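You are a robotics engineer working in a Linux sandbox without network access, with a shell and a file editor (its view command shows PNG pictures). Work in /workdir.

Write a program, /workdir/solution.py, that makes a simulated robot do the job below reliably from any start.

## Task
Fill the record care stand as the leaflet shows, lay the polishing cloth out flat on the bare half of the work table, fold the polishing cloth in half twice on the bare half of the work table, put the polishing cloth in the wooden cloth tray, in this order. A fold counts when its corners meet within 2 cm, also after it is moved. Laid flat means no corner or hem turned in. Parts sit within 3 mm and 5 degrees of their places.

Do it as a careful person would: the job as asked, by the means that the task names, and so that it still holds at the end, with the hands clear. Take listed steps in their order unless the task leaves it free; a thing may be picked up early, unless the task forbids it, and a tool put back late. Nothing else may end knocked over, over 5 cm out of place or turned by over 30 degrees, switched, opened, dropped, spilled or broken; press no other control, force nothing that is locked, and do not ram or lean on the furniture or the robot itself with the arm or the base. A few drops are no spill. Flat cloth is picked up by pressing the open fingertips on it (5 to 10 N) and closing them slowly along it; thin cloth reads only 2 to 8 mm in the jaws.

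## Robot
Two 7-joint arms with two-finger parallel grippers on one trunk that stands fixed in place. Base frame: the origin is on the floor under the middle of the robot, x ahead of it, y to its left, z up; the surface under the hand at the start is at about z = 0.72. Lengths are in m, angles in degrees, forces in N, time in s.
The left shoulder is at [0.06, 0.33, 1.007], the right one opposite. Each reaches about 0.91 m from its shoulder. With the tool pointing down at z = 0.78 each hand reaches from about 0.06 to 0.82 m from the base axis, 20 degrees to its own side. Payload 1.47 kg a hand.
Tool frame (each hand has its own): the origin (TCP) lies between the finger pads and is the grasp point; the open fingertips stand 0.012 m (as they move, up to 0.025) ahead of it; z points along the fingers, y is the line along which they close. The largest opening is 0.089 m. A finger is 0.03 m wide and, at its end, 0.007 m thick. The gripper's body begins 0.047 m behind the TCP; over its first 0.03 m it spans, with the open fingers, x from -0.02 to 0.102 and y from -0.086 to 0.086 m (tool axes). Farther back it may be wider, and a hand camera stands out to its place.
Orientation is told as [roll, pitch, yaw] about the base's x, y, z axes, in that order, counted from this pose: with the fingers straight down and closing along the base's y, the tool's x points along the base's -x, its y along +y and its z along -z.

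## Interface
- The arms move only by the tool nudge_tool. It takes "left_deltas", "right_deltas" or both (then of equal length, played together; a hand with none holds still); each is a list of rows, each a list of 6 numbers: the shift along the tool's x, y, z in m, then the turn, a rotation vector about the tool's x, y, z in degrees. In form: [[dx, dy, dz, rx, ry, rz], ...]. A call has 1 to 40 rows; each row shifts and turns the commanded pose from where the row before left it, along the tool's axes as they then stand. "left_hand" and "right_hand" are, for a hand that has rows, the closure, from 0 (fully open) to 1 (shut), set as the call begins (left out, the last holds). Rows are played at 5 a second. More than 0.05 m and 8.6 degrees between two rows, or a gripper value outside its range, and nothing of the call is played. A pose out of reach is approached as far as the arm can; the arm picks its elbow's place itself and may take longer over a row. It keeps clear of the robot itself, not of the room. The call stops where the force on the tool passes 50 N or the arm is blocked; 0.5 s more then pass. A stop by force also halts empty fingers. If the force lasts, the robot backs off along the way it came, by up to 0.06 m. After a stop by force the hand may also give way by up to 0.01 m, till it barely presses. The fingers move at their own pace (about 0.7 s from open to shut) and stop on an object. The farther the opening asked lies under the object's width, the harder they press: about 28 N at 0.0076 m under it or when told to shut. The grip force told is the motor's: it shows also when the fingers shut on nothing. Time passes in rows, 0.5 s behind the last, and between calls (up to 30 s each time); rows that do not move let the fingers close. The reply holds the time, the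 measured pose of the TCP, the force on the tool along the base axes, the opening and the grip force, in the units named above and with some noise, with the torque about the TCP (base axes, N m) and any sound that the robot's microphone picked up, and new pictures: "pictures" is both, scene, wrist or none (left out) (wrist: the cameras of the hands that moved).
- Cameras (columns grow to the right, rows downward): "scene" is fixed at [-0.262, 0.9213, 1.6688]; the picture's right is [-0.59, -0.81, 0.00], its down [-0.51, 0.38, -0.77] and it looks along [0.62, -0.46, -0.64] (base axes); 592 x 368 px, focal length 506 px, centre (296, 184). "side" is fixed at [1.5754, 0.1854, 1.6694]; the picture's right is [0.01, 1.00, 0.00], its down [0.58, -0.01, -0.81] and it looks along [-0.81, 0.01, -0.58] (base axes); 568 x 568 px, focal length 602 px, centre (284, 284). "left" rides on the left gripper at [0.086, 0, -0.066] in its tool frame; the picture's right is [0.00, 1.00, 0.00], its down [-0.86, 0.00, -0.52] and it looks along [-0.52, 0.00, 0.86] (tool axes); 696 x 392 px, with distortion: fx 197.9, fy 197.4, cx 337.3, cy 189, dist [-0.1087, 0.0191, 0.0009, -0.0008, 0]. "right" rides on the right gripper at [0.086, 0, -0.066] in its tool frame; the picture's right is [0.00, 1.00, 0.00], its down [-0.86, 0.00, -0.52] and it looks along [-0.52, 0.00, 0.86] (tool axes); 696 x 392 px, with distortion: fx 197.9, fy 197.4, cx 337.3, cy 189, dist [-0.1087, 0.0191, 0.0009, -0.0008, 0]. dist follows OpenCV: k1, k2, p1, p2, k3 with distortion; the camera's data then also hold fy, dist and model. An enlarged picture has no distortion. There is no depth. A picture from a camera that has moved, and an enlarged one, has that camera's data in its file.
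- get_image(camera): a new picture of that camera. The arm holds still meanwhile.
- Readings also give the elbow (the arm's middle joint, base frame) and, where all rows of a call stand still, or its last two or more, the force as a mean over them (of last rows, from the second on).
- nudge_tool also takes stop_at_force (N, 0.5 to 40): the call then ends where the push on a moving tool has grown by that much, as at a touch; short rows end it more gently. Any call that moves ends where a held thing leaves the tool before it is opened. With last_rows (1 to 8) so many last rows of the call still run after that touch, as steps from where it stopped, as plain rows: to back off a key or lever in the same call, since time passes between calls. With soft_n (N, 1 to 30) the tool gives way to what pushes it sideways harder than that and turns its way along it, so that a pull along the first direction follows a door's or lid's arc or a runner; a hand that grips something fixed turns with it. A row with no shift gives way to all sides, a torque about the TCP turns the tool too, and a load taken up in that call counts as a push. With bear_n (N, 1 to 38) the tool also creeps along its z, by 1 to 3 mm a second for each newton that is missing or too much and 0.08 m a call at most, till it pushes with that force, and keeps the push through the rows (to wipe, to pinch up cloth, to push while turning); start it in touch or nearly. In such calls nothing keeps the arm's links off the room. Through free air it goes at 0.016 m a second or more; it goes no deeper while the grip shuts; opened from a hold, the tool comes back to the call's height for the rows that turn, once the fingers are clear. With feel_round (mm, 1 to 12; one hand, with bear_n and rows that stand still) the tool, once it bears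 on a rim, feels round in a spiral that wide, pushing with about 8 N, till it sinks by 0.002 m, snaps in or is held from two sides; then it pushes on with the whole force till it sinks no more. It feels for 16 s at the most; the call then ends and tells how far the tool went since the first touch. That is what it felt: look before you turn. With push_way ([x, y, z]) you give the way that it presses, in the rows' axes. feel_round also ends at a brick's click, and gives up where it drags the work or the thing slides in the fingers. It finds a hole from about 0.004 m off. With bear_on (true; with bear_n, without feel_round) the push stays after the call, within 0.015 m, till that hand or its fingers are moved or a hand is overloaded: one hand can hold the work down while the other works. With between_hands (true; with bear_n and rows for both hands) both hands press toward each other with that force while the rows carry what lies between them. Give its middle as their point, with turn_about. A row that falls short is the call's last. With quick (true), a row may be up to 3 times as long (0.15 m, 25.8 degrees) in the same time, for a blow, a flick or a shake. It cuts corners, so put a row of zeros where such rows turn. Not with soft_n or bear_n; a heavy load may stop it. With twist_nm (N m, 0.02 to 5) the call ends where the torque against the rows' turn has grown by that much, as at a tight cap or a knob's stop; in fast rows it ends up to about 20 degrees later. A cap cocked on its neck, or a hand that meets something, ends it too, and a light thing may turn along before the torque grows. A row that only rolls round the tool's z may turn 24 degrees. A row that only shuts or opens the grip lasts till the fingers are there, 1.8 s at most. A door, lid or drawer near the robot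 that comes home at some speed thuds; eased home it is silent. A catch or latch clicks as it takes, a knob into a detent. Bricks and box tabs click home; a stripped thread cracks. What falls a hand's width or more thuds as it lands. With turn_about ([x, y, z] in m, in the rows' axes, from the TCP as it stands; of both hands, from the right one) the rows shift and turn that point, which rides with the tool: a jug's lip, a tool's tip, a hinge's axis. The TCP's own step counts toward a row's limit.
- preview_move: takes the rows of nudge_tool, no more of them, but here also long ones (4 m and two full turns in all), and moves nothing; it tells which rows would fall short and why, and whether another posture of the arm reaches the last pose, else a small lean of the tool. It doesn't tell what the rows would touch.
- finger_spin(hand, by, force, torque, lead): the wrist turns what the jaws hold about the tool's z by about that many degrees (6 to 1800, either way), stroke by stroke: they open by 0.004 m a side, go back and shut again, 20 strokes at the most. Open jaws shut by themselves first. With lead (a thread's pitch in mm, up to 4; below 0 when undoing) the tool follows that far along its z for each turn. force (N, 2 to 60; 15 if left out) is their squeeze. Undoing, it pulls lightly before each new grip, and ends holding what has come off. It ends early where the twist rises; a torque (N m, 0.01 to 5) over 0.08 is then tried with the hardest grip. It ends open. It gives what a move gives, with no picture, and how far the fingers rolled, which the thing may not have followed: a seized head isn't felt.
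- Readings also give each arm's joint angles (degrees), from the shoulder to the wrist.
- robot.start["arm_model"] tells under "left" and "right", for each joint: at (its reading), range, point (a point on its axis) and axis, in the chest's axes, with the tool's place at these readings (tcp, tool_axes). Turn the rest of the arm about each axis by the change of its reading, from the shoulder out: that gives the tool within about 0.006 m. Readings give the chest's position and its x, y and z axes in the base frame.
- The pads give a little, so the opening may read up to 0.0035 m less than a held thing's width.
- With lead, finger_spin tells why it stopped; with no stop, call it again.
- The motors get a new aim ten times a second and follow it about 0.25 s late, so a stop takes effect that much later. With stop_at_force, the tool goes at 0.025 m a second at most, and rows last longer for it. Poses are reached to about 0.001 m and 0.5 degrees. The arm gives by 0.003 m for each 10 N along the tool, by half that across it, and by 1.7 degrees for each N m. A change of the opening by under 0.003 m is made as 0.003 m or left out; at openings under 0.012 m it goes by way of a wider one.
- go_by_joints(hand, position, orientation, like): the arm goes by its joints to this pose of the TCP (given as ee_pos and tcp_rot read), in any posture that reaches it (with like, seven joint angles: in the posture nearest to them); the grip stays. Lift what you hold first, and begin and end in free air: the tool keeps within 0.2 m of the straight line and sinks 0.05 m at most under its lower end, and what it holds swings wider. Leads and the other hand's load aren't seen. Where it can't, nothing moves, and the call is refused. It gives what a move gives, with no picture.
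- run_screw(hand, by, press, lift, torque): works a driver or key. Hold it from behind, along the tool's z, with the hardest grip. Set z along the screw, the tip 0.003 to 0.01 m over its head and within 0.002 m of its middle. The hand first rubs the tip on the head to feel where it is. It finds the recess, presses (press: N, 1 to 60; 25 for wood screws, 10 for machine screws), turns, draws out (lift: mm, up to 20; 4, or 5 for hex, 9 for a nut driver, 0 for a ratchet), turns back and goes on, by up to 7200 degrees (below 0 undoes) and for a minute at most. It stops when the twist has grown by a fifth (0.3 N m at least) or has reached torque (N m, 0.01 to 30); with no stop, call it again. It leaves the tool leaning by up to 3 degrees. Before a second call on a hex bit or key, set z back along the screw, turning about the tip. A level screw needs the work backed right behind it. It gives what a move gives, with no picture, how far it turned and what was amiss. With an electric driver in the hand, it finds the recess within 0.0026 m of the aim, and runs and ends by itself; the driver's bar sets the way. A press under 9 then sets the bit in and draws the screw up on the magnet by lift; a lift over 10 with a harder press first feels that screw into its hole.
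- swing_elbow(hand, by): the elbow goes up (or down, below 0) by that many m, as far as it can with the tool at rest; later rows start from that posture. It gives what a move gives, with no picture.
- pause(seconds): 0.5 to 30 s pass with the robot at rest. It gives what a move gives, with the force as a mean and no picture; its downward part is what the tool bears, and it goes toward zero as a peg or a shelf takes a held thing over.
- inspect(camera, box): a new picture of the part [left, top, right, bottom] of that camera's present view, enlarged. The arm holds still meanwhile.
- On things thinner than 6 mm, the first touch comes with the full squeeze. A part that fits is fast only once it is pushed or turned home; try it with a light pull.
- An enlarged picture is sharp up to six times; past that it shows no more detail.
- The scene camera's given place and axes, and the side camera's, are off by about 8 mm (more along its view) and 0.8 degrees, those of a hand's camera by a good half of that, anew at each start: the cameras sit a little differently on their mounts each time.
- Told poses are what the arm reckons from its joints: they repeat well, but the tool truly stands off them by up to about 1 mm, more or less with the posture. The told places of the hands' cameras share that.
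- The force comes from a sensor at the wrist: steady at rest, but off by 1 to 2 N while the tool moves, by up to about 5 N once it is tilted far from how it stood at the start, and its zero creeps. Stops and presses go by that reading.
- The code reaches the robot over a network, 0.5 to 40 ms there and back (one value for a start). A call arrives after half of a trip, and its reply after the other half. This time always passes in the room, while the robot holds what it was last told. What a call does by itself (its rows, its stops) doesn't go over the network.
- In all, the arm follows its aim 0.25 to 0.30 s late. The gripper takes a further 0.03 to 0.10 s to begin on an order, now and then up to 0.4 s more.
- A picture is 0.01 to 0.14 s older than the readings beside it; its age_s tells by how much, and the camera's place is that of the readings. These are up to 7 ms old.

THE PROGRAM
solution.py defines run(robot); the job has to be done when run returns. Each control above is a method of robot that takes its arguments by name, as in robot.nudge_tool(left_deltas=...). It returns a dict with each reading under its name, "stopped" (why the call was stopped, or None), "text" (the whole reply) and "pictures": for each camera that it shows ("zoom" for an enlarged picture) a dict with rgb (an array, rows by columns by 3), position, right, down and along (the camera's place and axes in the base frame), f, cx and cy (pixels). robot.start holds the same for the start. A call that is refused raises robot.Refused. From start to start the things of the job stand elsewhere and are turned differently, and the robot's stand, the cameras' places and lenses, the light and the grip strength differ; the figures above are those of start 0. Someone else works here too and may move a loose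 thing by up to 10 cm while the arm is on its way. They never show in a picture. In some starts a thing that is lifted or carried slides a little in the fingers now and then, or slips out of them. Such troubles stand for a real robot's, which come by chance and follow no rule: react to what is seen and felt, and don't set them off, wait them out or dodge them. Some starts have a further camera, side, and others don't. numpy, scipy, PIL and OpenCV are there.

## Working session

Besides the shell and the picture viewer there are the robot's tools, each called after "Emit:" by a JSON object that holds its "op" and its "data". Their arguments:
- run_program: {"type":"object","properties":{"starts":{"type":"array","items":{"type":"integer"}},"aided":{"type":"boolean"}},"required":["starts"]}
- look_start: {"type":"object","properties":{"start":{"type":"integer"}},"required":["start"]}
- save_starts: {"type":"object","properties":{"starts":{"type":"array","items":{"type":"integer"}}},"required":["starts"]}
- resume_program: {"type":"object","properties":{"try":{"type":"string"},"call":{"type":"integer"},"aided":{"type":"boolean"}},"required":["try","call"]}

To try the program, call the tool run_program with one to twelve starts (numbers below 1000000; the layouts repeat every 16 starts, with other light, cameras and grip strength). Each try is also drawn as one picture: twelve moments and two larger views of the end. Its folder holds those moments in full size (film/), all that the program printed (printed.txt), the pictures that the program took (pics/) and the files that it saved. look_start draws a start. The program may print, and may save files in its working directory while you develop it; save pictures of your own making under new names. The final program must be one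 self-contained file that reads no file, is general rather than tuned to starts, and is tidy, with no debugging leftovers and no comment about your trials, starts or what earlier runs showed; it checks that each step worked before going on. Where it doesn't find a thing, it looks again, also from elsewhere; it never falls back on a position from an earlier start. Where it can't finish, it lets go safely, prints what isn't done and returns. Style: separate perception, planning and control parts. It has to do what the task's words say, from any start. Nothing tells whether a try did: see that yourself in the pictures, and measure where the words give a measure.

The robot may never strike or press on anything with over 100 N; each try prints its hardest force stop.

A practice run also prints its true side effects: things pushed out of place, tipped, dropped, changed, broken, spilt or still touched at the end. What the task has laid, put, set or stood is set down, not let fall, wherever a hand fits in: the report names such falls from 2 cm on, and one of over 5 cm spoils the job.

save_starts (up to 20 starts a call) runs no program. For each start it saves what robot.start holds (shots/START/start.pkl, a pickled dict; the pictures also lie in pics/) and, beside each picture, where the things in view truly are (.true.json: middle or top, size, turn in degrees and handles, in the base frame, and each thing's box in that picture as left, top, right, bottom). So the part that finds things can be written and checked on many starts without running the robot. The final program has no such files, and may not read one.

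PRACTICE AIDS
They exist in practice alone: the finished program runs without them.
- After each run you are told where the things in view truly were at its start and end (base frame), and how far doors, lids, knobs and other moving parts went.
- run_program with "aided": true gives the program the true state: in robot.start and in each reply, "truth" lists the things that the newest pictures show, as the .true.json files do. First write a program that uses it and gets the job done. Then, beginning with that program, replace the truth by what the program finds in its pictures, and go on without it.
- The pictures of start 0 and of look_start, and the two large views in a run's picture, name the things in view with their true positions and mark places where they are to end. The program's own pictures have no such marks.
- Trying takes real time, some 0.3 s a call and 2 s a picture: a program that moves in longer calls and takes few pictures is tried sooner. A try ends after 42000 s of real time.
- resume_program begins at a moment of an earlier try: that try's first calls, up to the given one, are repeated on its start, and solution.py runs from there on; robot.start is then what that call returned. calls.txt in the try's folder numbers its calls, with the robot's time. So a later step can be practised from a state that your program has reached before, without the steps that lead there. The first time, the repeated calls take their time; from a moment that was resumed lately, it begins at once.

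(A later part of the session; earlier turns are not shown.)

Emit:
{"op": "run_program", "data": {"starts": [32,5,1,6,30,4,3,8,29,25,18,13], "aided": true}}

```text
start 32: the program ran to its end; ended at 501 s after 269 calls; force stops 0; side effects: none; picture: runs/093_start32/film.png
truly, at the start (base frame, m): record wash bottle middle [0.53, 0.615, 0.8], turned -90.0 degrees; stylus fluid vial middle [0.45, 0.435, 0.78], turned -90.0 degrees; record weight middle [0.525, 0.53, 0.766], turned -90.0 degrees; single adaptor middle [0.448, 0.496, 0.754], turned -90.0 degrees; velvet record brush middle [0.447, 0.596, 0.763], turned -86.0 degrees; bubble level middle [0.52, 0.445, 0.757], turned -90.0 degrees; polishing cloth middle [0.554, 0.234, 0.742], its own corners [[0.574, 0.213, 0.721], [0.636, 0.168, 0.725], [0.55, 0.274, 0.721], [0.449, 0.256, 0.721]], 21% lying open; bare half of the work table top [0.65, 0.46, 0.72], turned -90.0 degrees; tray top [0.518, -0.177, 0.725], turned -98.0 degrees; cream care board middle [0.565, 0.53, 0.734], turned -90.0 degrees; record care stand middle [0.65, 0.53, 0.76], turned -90.0 degrees; wooden cloth tray middle [0.518, -0.177, 0.731], turned -98.0 degrees
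truly, at the end (base frame, m): record wash bottle middle [0.53, 0.615, 0.8], turned -90.0 degrees; stylus fluid vial middle [0.45, 0.435, 0.78], turned -90.0 degrees; record weight middle [0.525, 0.53, 0.766], turned -90.0 degrees; single adaptor middle [0.448, 0.496, 0.754], turned -90.0 degrees; velvet record brush middle [0.447, 0.596, 0.763], turned -86.0 degrees; bubble level middle [0.52, 0.445, 0.757], turned -90.0 degrees; polishing cloth middle [0.551, 0.029, 0.734], its own corners [[0.534, 0.148, 0.723], [0.454, 0.032, 0.721], [0.521, 0.094, 0.735], [0.531, 0.029, 0.734]], 23% lying open; bare half of the work table top [0.65, 0.46, 0.72], turned -90.0 degrees; tray top [0.518, -0.177, 0.725], turned -98.0 degrees; cream care board middle [0.565, 0.53, 0.734], turned -90.0 degrees; wooden cloth tray middle [0.518, -0.177, 0.731], turned -98.0 degrees; record care stand middle [0.65, 0.53, 0.76], turned -90.0 degrees
truly, parts that move: badge die slide slides from 0 (shut) to 100 (open) mm: 0 at the start, 0 to 0 on the way, 0 at the end; badge press plunger slides from 0 (shut) to 31 (open) mm: -0 at the start, -0 to -0 on the way, -0 at the end
Not done: laying the polishing cloth flat, folding it twice, putting it in its tray. Stopped because dev time cap.

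start 5: the program ran to its end; ended at 362 s after 195 calls; force stops 0; side effects: none; picture: runs/093_start5/film.png
truly, at the start (base frame, m): record wash bottle middle [0.48, 0.565, 0.8], turned -90.0 degrees; stylus fluid vial middle [0.4, 0.385, 0.78], turned -90.0 degrees; record weight middle [0.475, 0.48, 0.766], turned -90.0 degrees; single adaptor middle [0.398, 0.446, 0.754], turned -90.0 degrees; velvet record brush middle [0.397, 0.546, 0.763], turned -86.0 degrees; bubble level middle [0.47, 0.395, 0.757], turned -90.0 degrees; polishing cloth middle [0.504, 0.184, 0.742], its own corners [[0.524, 0.163, 0.721], [0.586, 0.118, 0.725], [0.5, 0.224, 0.721], [0.399, 0.206, 0.721]], 21% lying open; bare half of the work table top [0.6, 0.41, 0.72], turned -90.0 degrees; tray top [0.453, -0.154, 0.725], turned -92.0 degrees; cream care board middle [0.515, 0.48, 0.734], turned -90.0 degrees; record care stand middle [0.6, 0.48, 0.76], turned -90.0 degrees; wooden cloth tray middle [0.453, -0.154, 0.731], turned -92.0 degrees
truly, at the end (base frame, m): record wash bottle middle [0.48, 0.565, 0.8], turned -90.0 degrees; stylus fluid vial middle [0.4, 0.385, 0.78], turned -90.0 degrees; record weight middle [0.475, 0.48, 0.766], turned -90.0 degrees; single adaptor middle [0.398, 0.446, 0.754], turned -90.0 degrees; velvet record brush middle [0.397, 0.546, 0.763], turned -86.0 degrees; bubble level middle [0.47, 0.395, 0.757], turned -90.0 degrees; polishing cloth middle [0.455, -0.153, 0.727], its own corners [[0.534, -0.08, 0.73], [0.529, -0.085, 0.726], [0.534, -0.081, 0.727], [0.533, -0.081, 0.728]], 26% lying open; bare half of the work table top [0.6, 0.41, 0.72], turned -90.0 degrees; tray top [0.453, -0.154, 0.725], turned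 -92.0 degrees; cream care board middle [0.515, 0.48, 0.734], turned -90.0 degrees; wooden cloth tray middle [0.453, -0.154, 0.731], turned -92.0 degrees; record care stand middle [0.6, 0.48, 0.76], turned -90.0 degrees
truly, parts that move: badge die slide slides from 0 (shut) to 100 (open) mm: 0 at the start, 0 to 0 on the way, 0 at the end; badge press plunger slides from 0 (shut) to 31 (open) mm: -0 at the start, -0 to -0 on the way, -0 at the end
Done: the stand is filled, and the cloth lies folded twice in its tray.

start 1: the program ran to its end; ended at 678 s after 375 calls; force stops 0; side effects: none; picture: runs/093_start1/film.png
truly, at the start (base frame, m): record wash bottle middle [0.63, 0.465, 0.8], turned -90.0 degrees; stylus fluid vial middle [0.55, 0.285, 0.78], turned -90.0 degrees; record weight middle [0.625, 0.38, 0.766], turned -90.0 degrees; single adaptor middle [0.548, 0.346, 0.754], turned -90.0 degrees; velvet record brush middle [0.547, 0.446, 0.763], turned -86.0 degrees; bubble level middle [0.62, 0.295, 0.757], turned -90.0 degrees; polishing cloth middle [0.654, 0.084, 0.742], its own corners [[0.674, 0.063, 0.721], [0.736, 0.018, 0.725], [0.65, 0.124, 0.721], [0.548, 0.106, 0.721]], 21% lying open; bare half of the work table top [0.75, 0.31, 0.72], turned -90.0 degrees; tray top [0.616, -0.298, 0.725], turned -94.0 degrees; cream care board middle [0.665, 0.38, 0.734], turned -90.0 degrees; record care stand middle [0.75, 0.38, 0.76], turned -90.0 degrees; wooden cloth tray middle [0.616, -0.298, 0.731], turned -94.0 degrees
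truly, at the end (base frame, m): record wash bottle middle [0.778, 0.459, 0.808], turned -90.0 degrees; stylus fluid vial middle [0.778, 0.408, 0.788], turned -90.0 degrees; record weight middle [0.772, 0.307, 0.774], turned -91.0 degrees; single adaptor middle [0.722, 0.356, 0.762], turned -90.0 degrees; velvet record brush middle [0.719, 0.437, 0.771], turned -90.0 degrees; bubble level middle [0.718, 0.299, 0.765], turned -90.0 degrees; polishing cloth middle [0.644, 0.032, 0.722], its own corners [[0.813, -0.097, 0.721], [0.507, -0.136, 0.721], [0.476, 0.174, 0.721], [0.789, 0.192, 0.721]], 96% lying open; bare half of the work table top [0.75, 0.31, 0.72], turned -90.0 degrees; tray top [0.616, -0.298, 0.725], turned -94.0 degrees; wooden cloth tray middle [0.616, -0.298, 0.731], turned -94.0 degrees
truly, parts that move: badge die slide slides from 0 (shut) to 100 (open) mm: 0 at the start, 0 to 0 on the way, 0 at the end; badge press plunger slides from 0 (shut) to 31 (open) mm: -0 at the start, -0 to -0 on the way, -0 at the end
Not done: laying the polishing cloth flat, folding it twice, putting it in its tray. Stopped because dev time cap.

start 6: the program ran to its end; ended at 662 s after 352 calls; force stops 0; side effects: none; picture: runs/093_start6/film.png
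truly, at the start (base frame, m): record wash bottle middle [0.63, 0.565, 0.8], turned -90.0 degrees; stylus fluid vial middle [0.55, 0.385, 0.78], turned -90.0 degrees; record weight middle [0.625, 0.48, 0.766], turned -90.0 degrees; single adaptor middle [0.548, 0.446, 0.754], turned -90.0 degrees; velvet record brush middle [0.547, 0.546, 0.763], turned -86.0 degrees; bubble level middle [0.62, 0.395, 0.757], turned -90.0 degrees; polishing cloth middle [0.654, 0.185, 0.742], its own corners [[0.674, 0.163, 0.721], [0.736, 0.118, 0.725], [0.65, 0.224, 0.721], [0.548, 0.206, 0.721]], 21% lying open; bare half of the work table top [0.75, 0.41, 0.72], turned -90.0 degrees; tray top [0.607, -0.22, 0.725], turned -86.0 degrees; wooden cloth tray middle [0.607, -0.22, 0.731], turned -86.0 degrees; cream care board middle [0.665, 0.48, 0.734], turned -90.0 degrees
truly, at the end (base frame, m): record wash bottle middle [0.778, 0.56, 0.808], turned -90.0 degrees; stylus fluid vial middle [0.778, 0.509, 0.788], turned -91.0 degrees; record weight middle [0.773, 0.408, 0.774], turned -87.0 degrees; single adaptor middle [0.722, 0.456, 0.762], turned -91.0 degrees; velvet record brush middle [0.719, 0.536, 0.771], turned -89.0 degrees; bubble level middle [0.718, 0.399, 0.765], turned -90.0 degrees; polishing cloth middle [0.608, -0.219, 0.728], its own corners [[0.677, -0.141, 0.726], [0.675, -0.142, 0.727], [0.68, -0.141, 0.728], [0.676, -0.14, 0.729]], 26% lying open; bare half of the work table top [0.75, 0.41, 0.72], turned -90.0 degrees; tray top [0.607, -0.22, 0.725], turned -86.0 degrees; wooden cloth tray middle [0.607, -0.22, 0.731], turned -86.0 degrees
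truly, parts that move: badge die slide slides from 0 (shut) to 100 (open) mm: 0 at the start, 0 to 0 on the way, 0 at the end; badge press plunger slides from 0 (shut) to 31 (open) mm: -0 at the start, -0 to -0 on the way, -0 at the end
Done: the stand is filled, and the cloth lies folded twice in its tray.

start 30: the program ran to its end; ended at 645 s after 341 calls; force stops 0; side effects: none; picture: runs/093_start30/film.png
truly, at the start (base frame, m): record wash bottle middle [0.48, 0.615, 0.8], turned -90.0 degrees; stylus fluid vial middle [0.4, 0.435, 0.78], turned -90.0 degrees; record weight middle [0.475, 0.53, 0.766], turned -90.0 degrees; single adaptor middle [0.398, 0.496, 0.754], turned -90.0 degrees; velvet record brush middle [0.397, 0.596, 0.763], turned -86.0 degrees; bubble level middle [0.47, 0.445, 0.757], turned -90.0 degrees; polishing cloth middle [0.504, 0.235, 0.742], its own corners [[0.524, 0.213, 0.721], [0.586, 0.168, 0.725], [0.5, 0.274, 0.721], [0.398, 0.256, 0.721]], 21% lying open; bare half of the work table top [0.6, 0.46, 0.72], turned -90.0 degrees; tray top [0.468, -0.133, 0.725], turned -97.0 degrees; cream care board middle [0.515, 0.53, 0.734], turned -90.0 degrees; record care stand middle [0.6, 0.53, 0.76], turned -90.0 degrees; wooden cloth tray middle [0.468, -0.133, 0.731], turned -97.0 degrees; leaflet middle [0.807, 0.34, 0.853], turned -95.0 degrees; badge press plunger middle [0.87, -0.04, 0.857], slid to -0.0 (shut 0.0, open 0.031)
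truly, at the end (base frame, m): record wash bottle middle [0.628, 0.61, 0.808], turned -90.0 degrees; stylus fluid vial middle [0.628, 0.559, 0.788], turned -90.0 degrees; record weight middle [0.623, 0.458, 0.774], turned -86.0 degrees; single adaptor middle [0.573, 0.506, 0.762], turned -90.0 degrees; velvet record brush middle [0.569, 0.586, 0.771], turned -89.0 degrees; bubble level middle [0.569, 0.448, 0.765], turned -90.0 degrees; polishing cloth middle [0.47, -0.132, 0.728], its own corners [[0.554, -0.068, 0.726], [0.551, -0.069, 0.729], [0.551, -0.069, 0.73], [0.551, -0.067, 0.731]], 26% lying open; bare half of the work table top [0.6, 0.46, 0.72], turned -90.0 degrees; tray top [0.468, -0.133, 0.725], turned -97.0 degrees; cream care board middle [0.515, 0.53, 0.734], turned -90.0 degrees; record care stand middle [0.6, 0.53, 0.76], turned -90.0 degrees; wooden cloth tray middle [0.468, -0.133, 0.731], turned -97.0 degrees
truly, parts that move: badge press plunger slides from 0 (shut) to 31 (open) mm: -0 at the start, -0 to -0 on the way, -0 at the end; badge die slide slides from 0 (shut) to 100 (open) mm: 0 at the start, 0 to 0 on the way, 0 at the end
Done: the stand is filled, and the cloth lies folded twice in its tray.

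start 4: the program ran to its end; ended at 654 s after 349 calls; force stops 0; side effects: none; picture: runs/093_start4/film.png
truly, at the start (base frame, m): record wash bottle middle [0.58, 0.465, 0.8], turned -90.0 degrees; stylus fluid vial middle [0.5, 0.285, 0.78], turned -90.0 degrees; record weight middle [0.575, 0.38, 0.766], turned -90.0 degrees; single adaptor middle [0.498, 0.346, 0.754], turned -90.0 degrees; velvet record brush middle [0.497, 0.446, 0.763], turned -86.0 degrees; bubble level middle [0.57, 0.295, 0.757], turned -90.0 degrees; polishing cloth middle [0.604, 0.084, 0.742], its own corners [[0.624, 0.063, 0.721], [0.686, 0.018, 0.725], [0.6, 0.124, 0.721], [0.498, 0.106, 0.721]], 21% lying open; bare half of the work table top [0.7, 0.31, 0.72], turned -90.0 degrees; tray top [0.576, -0.257, 0.725], turned -91.0 degrees; cream care board middle [0.615, 0.38, 0.734], turned -90.0 degrees; record care stand middle [0.7, 0.38, 0.76], turned -90.0 degrees
truly, at the end (base frame, m): record wash bottle middle [0.729, 0.46, 0.808], turned -90.0 degrees; stylus fluid vial middle [0.728, 0.408, 0.788], turned -99.0 degrees; record weight middle [0.722, 0.308, 0.774], turned -91.0 degrees; single adaptor middle [0.672, 0.356, 0.762], turned -90.0 degrees; velvet record brush middle [0.669, 0.436, 0.771], turned -90.0 degrees; bubble level middle [0.668, 0.299, 0.765], turned -88.0 degrees; polishing cloth middle [0.579, -0.253, 0.728], its own corners [[0.659, -0.184, 0.726], [0.659, -0.187, 0.727], [0.652, -0.176, 0.729], [0.655, -0.199, 0.728]], 26% lying open; bare half of the work table top [0.7, 0.31, 0.72], turned -90.0 degrees; tray top [0.576, -0.257, 0.725], turned -91.0 degrees; wooden cloth tray middle [0.576, -0.257, 0.731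], turned -91.0 degrees
truly, parts that move: badge die slide slides from 0 (shut) to 100 (open) mm: 0 at the start, 0 to 0 on the way, 0 at the end; badge press plunger slides from 0 (shut) to 31 (open) mm: -0 at the start, -0 to -0 on the way, -0 at the end
Done: the stand is filled, and the cloth lies folded twice in its tray.

start 3: the program ran to its end; ended at 696 s after 381 calls; force stops 0; side effects: none; picture: runs/093_start3/film.png
truly, at the start (base frame, m): record wash bottle middle [0.63, 0.565, 0.8], turned -90.0 degrees; stylus fluid vial middle [0.55, 0.385, 0.78], turned -90.0 degrees; record weight middle [0.625, 0.48, 0.766], turned -90.0 degrees; single adaptor middle [0.548, 0.446, 0.754], turned -90.0 degrees; velvet record brush middle [0.547, 0.546, 0.763], turned -86.0 degrees; bubble level middle [0.62, 0.395, 0.757], turned -90.0 degrees; polishing cloth middle [0.654, 0.184, 0.742], its own corners [[0.674, 0.163, 0.721], [0.736, 0.118, 0.725], [0.65, 0.224, 0.721], [0.549, 0.206, 0.721]], 21% lying open; bare half of the work table top [0.75, 0.41, 0.72], turned -90.0 degrees; tray top [0.617, -0.22, 0.725], turned -90.0 degrees; wooden cloth tray middle [0.617, -0.22, 0.731], turned -90.0 degrees; cream care board middle [0.665, 0.48, 0.734], turned -90.0 degrees
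truly, at the end (base frame, m): record wash bottle middle [0.777, 0.559, 0.808], turned -90.0 degrees; stylus fluid vial middle [0.777, 0.507, 0.788], turned -91.0 degrees; record weight middle [0.772, 0.408, 0.774], turned -90.0 degrees; single adaptor middle [0.722, 0.455, 0.762], turned -90.0 degrees; velvet record brush middle [0.718, 0.537, 0.771], turned -90.0 degrees; bubble level middle [0.718, 0.399, 0.765], turned -89.0 degrees; polishing cloth middle [0.618, -0.219, 0.727], its own corners [[0.696, -0.145, 0.728], [0.695, -0.144, 0.727], [0.69, -0.144, 0.727], [0.69, -0.145, 0.726]], 26% lying open; bare half of the work table top [0.75, 0.41, 0.72], turned -90.0 degrees; tray top [0.617, -0.22, 0.725], turned -90.0 degrees; wooden cloth tray middle [0.617, -0.22, 0.731], turned -90.0 degrees
truly, parts that move: badge die slide slides from 0 (shut) to 100 (open) mm: 0 at the start, 0 to 0 on the way, 0 at the end; badge press plunger slides from 0 (shut) to 31 (open) mm: -0 at the start, -0 to -0 on the way, -0 at the end
Done: the stand is filled, and the cloth lies folded twice in its tray.

start 8: the program ran to its end; ended at 671 s after 372 calls; force stops 0; side effects: none; picture: runs/093_start8/film.png
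truly, at the start (base frame, m): record wash bottle middle [0.53, 0.565, 0.8], turned -90.0 degrees; stylus fluid vial middle [0.45, 0.385, 0.78], turned -90.0 degrees; record weight middle [0.525, 0.48, 0.766], turned -90.0 degrees; single adaptor middle [0.448, 0.446, 0.754], turned -90.0 degrees; velvet record brush middle [0.447, 0.546, 0.763], turned -86.0 degrees; bubble level middle [0.52, 0.395, 0.757], turned -90.0 degrees; polishing cloth middle [0.554, 0.185, 0.742], its own corners [[0.574, 0.163, 0.721], [0.636, 0.118, 0.725], [0.55, 0.224, 0.721], [0.448, 0.206, 0.721]], 21% lying open; bare half of the work table top [0.65, 0.41, 0.72], turned -90.0 degrees; tray top [0.509, -0.18, 0.725], turned -92.0 degrees; wooden cloth tray middle [0.509, -0.18, 0.731], turned -92.0 degrees; cream care board middle [0.565, 0.48, 0.734], turned -90.0 degrees
truly, at the end (base frame, m): record wash bottle middle [0.678, 0.56, 0.808], turned -90.0 degrees; stylus fluid vial middle [0.679, 0.508, 0.788], turned -90.0 degrees; record weight middle [0.672, 0.409, 0.774], turned -89.0 degrees; single adaptor middle [0.622, 0.456, 0.762], turned -90.0 degrees; velvet record brush middle [0.618, 0.537, 0.771], turned -90.0 degrees; bubble level middle [0.619, 0.399, 0.765], turned -91.0 degrees; polishing cloth middle [0.574, 0.122, 0.725], its own corners [[0.426, 0.048, 0.729], [0.639, 0.081, 0.733], [0.635, 0.271, 0.721], [0.46, 0.262, 0.732]], 63% lying open; bare half of the work table top [0.65, 0.41, 0.72], turned -90.0 degrees; tray top [0.509, -0.18, 0.725], turned -92.0 degrees; cream care board middle [0.565, 0.48, 0.734], turned -90.0 degrees; wooden cloth tray middle [0.509, -0.18, 0.731], turned -92.0 degrees; record care stand middle [0.65, 0.48, 0.76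], turned -90.0 degrees
truly, parts that move: badge die slide slides from 0 (shut) to 100 (open) mm: 0 at the start, 0 to 0 on the way, 0 at the end; badge press plunger slides from 0 (shut) to 31 (open) mm: -0 at the start, -0 to -0 on the way, -0 at the end
Not done: laying the polishing cloth flat, folding it twice, putting it in its tray. Stopped because dev time cap.

start 29: the program ran to its end; ended at 656 s after 344 calls; force stops 0; side effects: none; picture: runs/093_start29/film.png
truly, at the start (base frame, m): record wash bottle middle [0.48, 0.465, 0.8], turned -90.0 degrees; stylus fluid vial middle [0.4, 0.285, 0.78], turned -90.0 degrees; record weight middle [0.475, 0.38, 0.766], turned -90.0 degrees; single adaptor middle [0.398, 0.346, 0.754], turned -90.0 degrees; velvet record brush middle [0.397, 0.446, 0.763], turned -86.0 degrees; bubble level middle [0.47, 0.295, 0.757], turned -90.0 degrees; polishing cloth middle [0.504, 0.084, 0.742], its own corners [[0.524, 0.063, 0.721], [0.586, 0.018, 0.725], [0.5, 0.124, 0.721], [0.398, 0.106, 0.721]], 21% lying open; bare half of the work table top [0.6, 0.31, 0.72], turned -90.0 degrees; tray top [0.458, -0.29, 0.725], turned -88.0 degrees; cream care board middle [0.515, 0.38, 0.734], turned -90.0 degrees; record care stand middle [0.6, 0.38, 0.76], turned -90.0 degrees
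truly, at the end (base frame, m): record wash bottle middle [0.628, 0.459, 0.808], turned -86.0 degrees; stylus fluid vial middle [0.626, 0.408, 0.788], turned -89.0 degrees; record weight middle [0.62, 0.307, 0.774], turned -90.0 degrees; single adaptor middle [0.571, 0.356, 0.762], turned -91.0 degrees; velvet record brush middle [0.567, 0.437, 0.771], turned -90.0 degrees; bubble level middle [0.567, 0.299, 0.765], turned -90.0 degrees; polishing cloth middle [0.457, -0.288, 0.728], its own corners [[0.53, -0.208, 0.727], [0.529, -0.213, 0.726], [0.52, -0.206, 0.727], [0.521, -0.211, 0.726]], 26% lying open; bare half of the work table top [0.6, 0.31, 0.72], turned -90.0 degrees; tray top [0.458, -0.29, 0.725], turned -88.0 degrees; wooden cloth tray middle [0.458, -0.29, 0.731], turned -88.0 degrees; cream care board middle [0.515, 0.38, 0.734], turned -90.0 degrees; record care stand middle [0.599, 0.38, 0.76], turned -90.0 degrees
truly, parts that move: badge die slide slides from 0 (shut) to 100 (open) mm: 0 at the start, 0 to 0 on the way, 0 at the end; badge press plunger slides from 0 (shut) to 31 (open) mm: -0 at the start, -0 to -0 on the way, -0 at the end
Done: the stand is filled, and the cloth lies folded twice in its tray.

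start 25: the program ran to its end; ended at 835 s after 448 calls; force stops 0; side effects: none; picture: runs/093_start25/film.png
truly, at the start (base frame, m): record wash bottle middle [0.53, 0.465, 0.8], turned -90.0 degrees; stylus fluid vial middle [0.45, 0.285, 0.78], turned -90.0 degrees; record weight middle [0.525, 0.38, 0.766], turned -90.0 degrees; single adaptor middle [0.448, 0.346, 0.754], turned -90.0 degrees; velvet record brush middle [0.447, 0.446, 0.763], turned -86.0 degrees; bubble level middle [0.52, 0.295, 0.757], turned -90.0 degrees; polishing cloth middle [0.554, 0.085, 0.742], its own corners [[0.574, 0.063, 0.721], [0.636, 0.018, 0.725], [0.55, 0.124, 0.721], [0.448, 0.106, 0.721]], 21% lying open; bare half of the work table top [0.65, 0.31, 0.72], turned -90.0 degrees; tray top [0.507, -0.275, 0.725], turned -88.0 degrees; cream care board middle [0.565, 0.38, 0.734], turned -90.0 degrees; record care stand middle [0.65, 0.38, 0.76], turned -90.0 degrees; wooden cloth tray middle [0.507, -0.275, 0.731], turned -88.0 degrees
truly, at the end (base frame, m): record wash bottle middle [0.678, 0.461, 0.808], turned -90.0 degrees; stylus fluid vial middle [0.678, 0.408, 0.788], turned -90.0 degrees; record weight middle [0.672, 0.308, 0.774], turned -90.0 degrees; single adaptor middle [0.622, 0.356, 0.762], turned -91.0 degrees; velvet record brush middle [0.619, 0.437, 0.771], turned -90.0 degrees; bubble level middle [0.618, 0.299, 0.765], turned -88.0 degrees; polishing cloth middle [0.503, -0.262, 0.728], its own corners [[0.565, -0.173, 0.726], [0.565, -0.175, 0.727], [0.565, -0.174, 0.727], [0.538, -0.201, 0.728]], 26% lying open; bare half of the work table top [0.65, 0.31, 0.72], turned -90.0 degrees; tray top [0.507, -0.275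, 0.725], turned -88.0 degrees; wooden cloth tray middle [0.507, -0.275, 0.731], turned -88.0 degrees; cream care board middle [0.565, 0.38, 0.734], turned -90.0 degrees
truly, parts that move: badge die slide slides from 0 (shut) to 100 (open) mm: 0 at the start, 0 to 0 on the way, 0 at the end; badge press plunger slides from 0 (shut) to 31 (open) mm: -0 at the start, -0 to -0 on the way, -0 at the end
Done: the stand is filled, and the cloth lies folded twice in its tray.

start 18: the program ran to its end; ended at 710 s after 381 calls; force stops 0; side effects: none; picture: runs/093_start18/film.png
truly, at the start (base frame, m): record wash bottle middle [0.58, 0.515, 0.8], turned -90.0 degrees; stylus fluid vial middle [0.5, 0.335, 0.78], turned -90.0 degrees; record weight middle [0.575, 0.43, 0.766], turned -90.0 degrees; single adaptor middle [0.498, 0.396, 0.754], turned -90.0 degrees; velvet record brush middle [0.497, 0.496, 0.763], turned -86.0 degrees; bubble level middle [0.57, 0.345, 0.757], turned -90.0 degrees; polishing cloth middle [0.604, 0.134, 0.742], its own corners [[0.624, 0.113, 0.721], [0.686, 0.068, 0.725], [0.6, 0.174, 0.721], [0.499, 0.156, 0.721]], 21% lying open; bare half of the work table top [0.7, 0.36, 0.72], turned -90.0 degrees; tray top [0.553, -0.254, 0.725], turned -89.0 degrees; wooden cloth tray middle [0.553, -0.254, 0.731], turned -89.0 degrees; cream care board middle [0.615, 0.43, 0.734], turned -90.0 degrees
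truly, at the end (base frame, m): record wash bottle middle [0.729, 0.51, 0.808], turned -90.0 degrees; stylus fluid vial middle [0.727, 0.459, 0.788], turned -90.0 degrees; record weight middle [0.723, 0.357, 0.774], turned -90.0 degrees; single adaptor middle [0.672, 0.406, 0.762], turned -90.0 degrees; velvet record brush middle [0.67, 0.486, 0.771], turned -89.0 degrees; bubble level middle [0.669, 0.349, 0.765], turned -90.0 degrees; polishing cloth middle [0.62, 0.075, 0.724], its own corners [[0.709, -0.022, 0.721], [0.686, 0.219, 0.721], [0.475, 0.235, 0.721], [0.519, -0.075, 0.73]], 67% lying open; bare half of the work table top [0.7, 0.36, 0.72], turned -90.0 degrees; tray top [0.553, -0.254, 0.725], turned -89.0 degrees; wooden cloth tray middle [0.553, -0.254, 0.731], turned -89.0 degrees; cream care board middle [0.615, 0.43, 0.734], turned -90.0 degrees
truly, parts that move: badge die slide slides from 0 (shut) to 100 (open) mm: 0 at the start, 0 to 0 on the way, 0 at the end; badge press plunger slides from 0 (shut) to 31 (open) mm: -0 at the start, -0 to -0 on the way, -0 at the end
Not done: laying the polishing cloth flat, folding it twice, putting it in its tray. Stopped because dev time cap.

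start 13: the program ran to its end; ended at 584 s after 322 calls; force stops 0; side effects: none; picture: runs/093_start13/film.png
truly, at the start (base frame, m): record wash bottle middle [0.48, 0.465, 0.8], turned -90.0 degrees; stylus fluid vial middle [0.4, 0.285, 0.78], turned -90.0 degrees; record weight middle [0.475, 0.38, 0.766], turned -90.0 degrees; single adaptor middle [0.398, 0.346, 0.754], turned -90.0 degrees; velvet record brush middle [0.397, 0.446, 0.763], turned -86.0 degrees; bubble level middle [0.47, 0.295, 0.757], turned -90.0 degrees; polishing cloth middle [0.504, 0.085, 0.742], its own corners [[0.524, 0.063, 0.721], [0.586, 0.018, 0.725], [0.5, 0.124, 0.721], [0.398, 0.106, 0.721]], 21% lying open; bare half of the work table top [0.6, 0.31, 0.72], turned -90.0 degrees; tray top [0.458, -0.29, 0.725], turned -88.0 degrees; cream care board middle [0.515, 0.38, 0.734], turned -90.0 degrees; record care stand middle [0.6, 0.38, 0.76], turned -90.0 degrees; wooden cloth tray middle [0.458, -0.29, 0.731], turned -88.0 degrees; leaflet middle [0.802, 0.227, 0.853], turned -94.0 degrees
truly, at the end (base frame, m): record wash bottle middle [0.628, 0.461, 0.808], turned -90.0 degrees; stylus fluid vial middle [0.628, 0.408, 0.788], turned -90.0 degrees; record weight middle [0.622, 0.308, 0.774], turned -91.0 degrees; single adaptor middle [0.572, 0.356, 0.762], turned -90.0 degrees; velvet record brush middle [0.569, 0.436, 0.771], turned -90.0 degrees; bubble level middle [0.568, 0.298, 0.765], turned -90.0 degrees; polishing cloth middle [0.458, -0.289, 0.728], its own corners [[0.529, -0.213, 0.741], [0.523, -0.214, 0.726], [0.523, -0.209, 0.726], [0.529, -0.217, 0.739]], 27% lying open; bare half of the work table top [0.6,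 0.31, 0.72], turned -90.0 degrees; tray top [0.458, -0.29, 0.725], turned -88.0 degrees; wooden cloth tray middle [0.458, -0.29, 0.731], turned -88.0 degrees; cream care board middle [0.515, 0.38, 0.734], turned -90.0 degrees; record care stand middle [0.6, 0.38, 0.76], turned -90.0 degrees
truly, parts that move: badge die slide slides from 0 (shut) to 100 (open) mm: 0 at the start, 0 to 0 on the way, 0 at the end; badge press plunger slides from 0 (shut) to 31 (open) mm: -0 at the start, -0 to -0 on the way, -0 at the end; fuzz pedal foot switch slides from 0 (shut) to 3 (open) mm: -0 at the start, -0 to -0 on the way, -0 at the end
Done: the stand is filled, and the cloth lies folded twice in its tray.
```

```bash
cd /workdir && cp -r src src_093 && wc -l src/*.py && python sq.py 093 | head -300
```

```text
    16 src/a_head.py
   204 src/b_geometry.py
   122 src/b_things.py
   334 src/c_edges.py
   167 src/d_cloth.py
   129 src/e_plan.py
   248 src/f_cloth.py
   113 src/g_control.py
   303 src/h_stand.py
   620 src/i_cloth.py
    23 src/z_run.py
  2279 total
093_start1 [96:21] out [115:41] spr [140:53] spr [166:51] out [185:31] spr [210:36] spr [239:36] out !slip [263:37] loosen out lay_out [285:23] out [304:33] spr [328:51] spr !short [337:53] NEAR [371:96]  real 5957
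093_start13 [94:21] out [113:38] spr [140:68] spr [164:75] NEAR [197:96] smooth [216:98] F1 [234:52 f1 m309] shift [242:50 f1 m309] F2 [276:25 f2 m21] settle [292:26 f2 m18] shift [301:26 f2 m16] put_away [317:27 f2 m17] INTRAY  real 4687
093_start18 [98:21] out [114:44] spr [137:71] [141:73] NEAR [173:96] smooth [194:99] F1 [214:51 f1 m318] shift [222:51 f1 m316] F2 [257:25 f2 m20] settle [273:27 f2 m15] shift [282:25 f2 m15] put_away [298:27 f2 m9] INTRAY loosen out lay_out [319:19] out [335:35] spr [353:44] spr [377:67]  real 5938
093_start25 [174:21] out [190:41] spr [208:74] [212:74] NEAR [243:100] smooth [263:99] wipe [274:98] SWING [322:100] F1 [342:50 f1 m319] shift [350:50 f1 m317] straighten [358:52 f1 m321] shift [366:49 f1 m315] F2 [399:26 f2 m33] settle !the fingers haven't taken th [418:26 f2 m33] shift [427:26 f2 m32] put_away [443:26 f2 m39] INTRAY  real 5619
093_start29 [97:21] out [112:34] spr [136:48] spr [160:32] out [179:63] spr [201:83] [205:84] NEAR [238:99] F1 [258:50 f1 m319] shift [266:49 f1 m318] F2 [298:25 f2 m16] settle [314:25 f2 m13] shift [323:26 f2 m13] put_away [339:26 f2 m11] INTRAY  real 5260
093_start3 [98:21] out [122:38] spr [147:31] spr [171:55] out !nothing [195:53] out [215:40] spr [240:86] [244:88] NEAR [277:100] F1 [296:51 f1 m315] shift [305:50 f1 m313] F2 [335:26 f2 m17] settle [351:26 f2 m14] shift [360:25 f2 m13] put_away [376:26 f2 m6] INTRAY  real 5316
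093_start30 [106:21] out [124:37] spr [144:60] [148:60] NEAR [180:79] pull [188:78] SWING [234:99] F1 [254:51 f1 m315] shift [262:50 f1 m313] F2 [295:26 f2 m7] settle [311:26 f2 m7] shift [320:26 f2 m7] put_away [336:26 f2 m6] INTRAY  real 4885
093_start32 [17:21] out [36:34] spr [57:62] [61:63] NEAR [92:98] smooth [111:100] F1 [131:51 f1 m323] shift [139:51 f1 m321] F2 [169:27 f2 m19] settle !the fingers haven't taken th [188:28 f2 m33] shift [197:28 f2 m33] loosen out lay_out [220:25] out !nothing [242:25] out [259:22] lay_out [265:23]  real 4252
093_start4 [119:21] out [134:34] spr [158:62] [162:62] NEAR [196:99] SWING [240:100] F1 [260:52 f1 m320] shift [268:51 f1 m318] F2 [303:26 f2 m21] settle [319:25 f2 m26] shift [328:26 f2 m27] put_away [344:26 f2 m23] INTRAY  real 4940
093_start5 [17:21] out [34:39] spr [53:71] [57:72] NEAR [88:100] F1 [107:51 f1 m317] shift [115:51 f1 m317] F2 [149:25 f2 m18] settle [165:26 f2 m14] shift [174:26 f2 m14] put_away [190:26 f2 m8] INTRAY  real 3216
093_start6 [105:21] out [123:37] spr [150:56] [154:56] NEAR [184:99] SWING [229:100] F1 [249:51 f1 m316] shift [257:49 f1 m315] straighten [265:51 f1 m318] shift [273:51 f1 m314] F2 [306:26 f2 m4] settle [322:26 f2 m4] shift [331:26 f2 m4] put_away [347:26 f2 m5] INTRAY  real 5029
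093_start8 [95:21] out [114:41] spr [142:74] [146:75] NEAR [179:100] F1 [198:50 f1 m317] shift [206:51 f1 m316] shift [214:51 f1 m314] F2 [264:28 f2 m43] settle [280:29 f2 m62] loosen out lay_out [302:21] out [321:33] spr [345:48] spr [368:63]  real 5961
```

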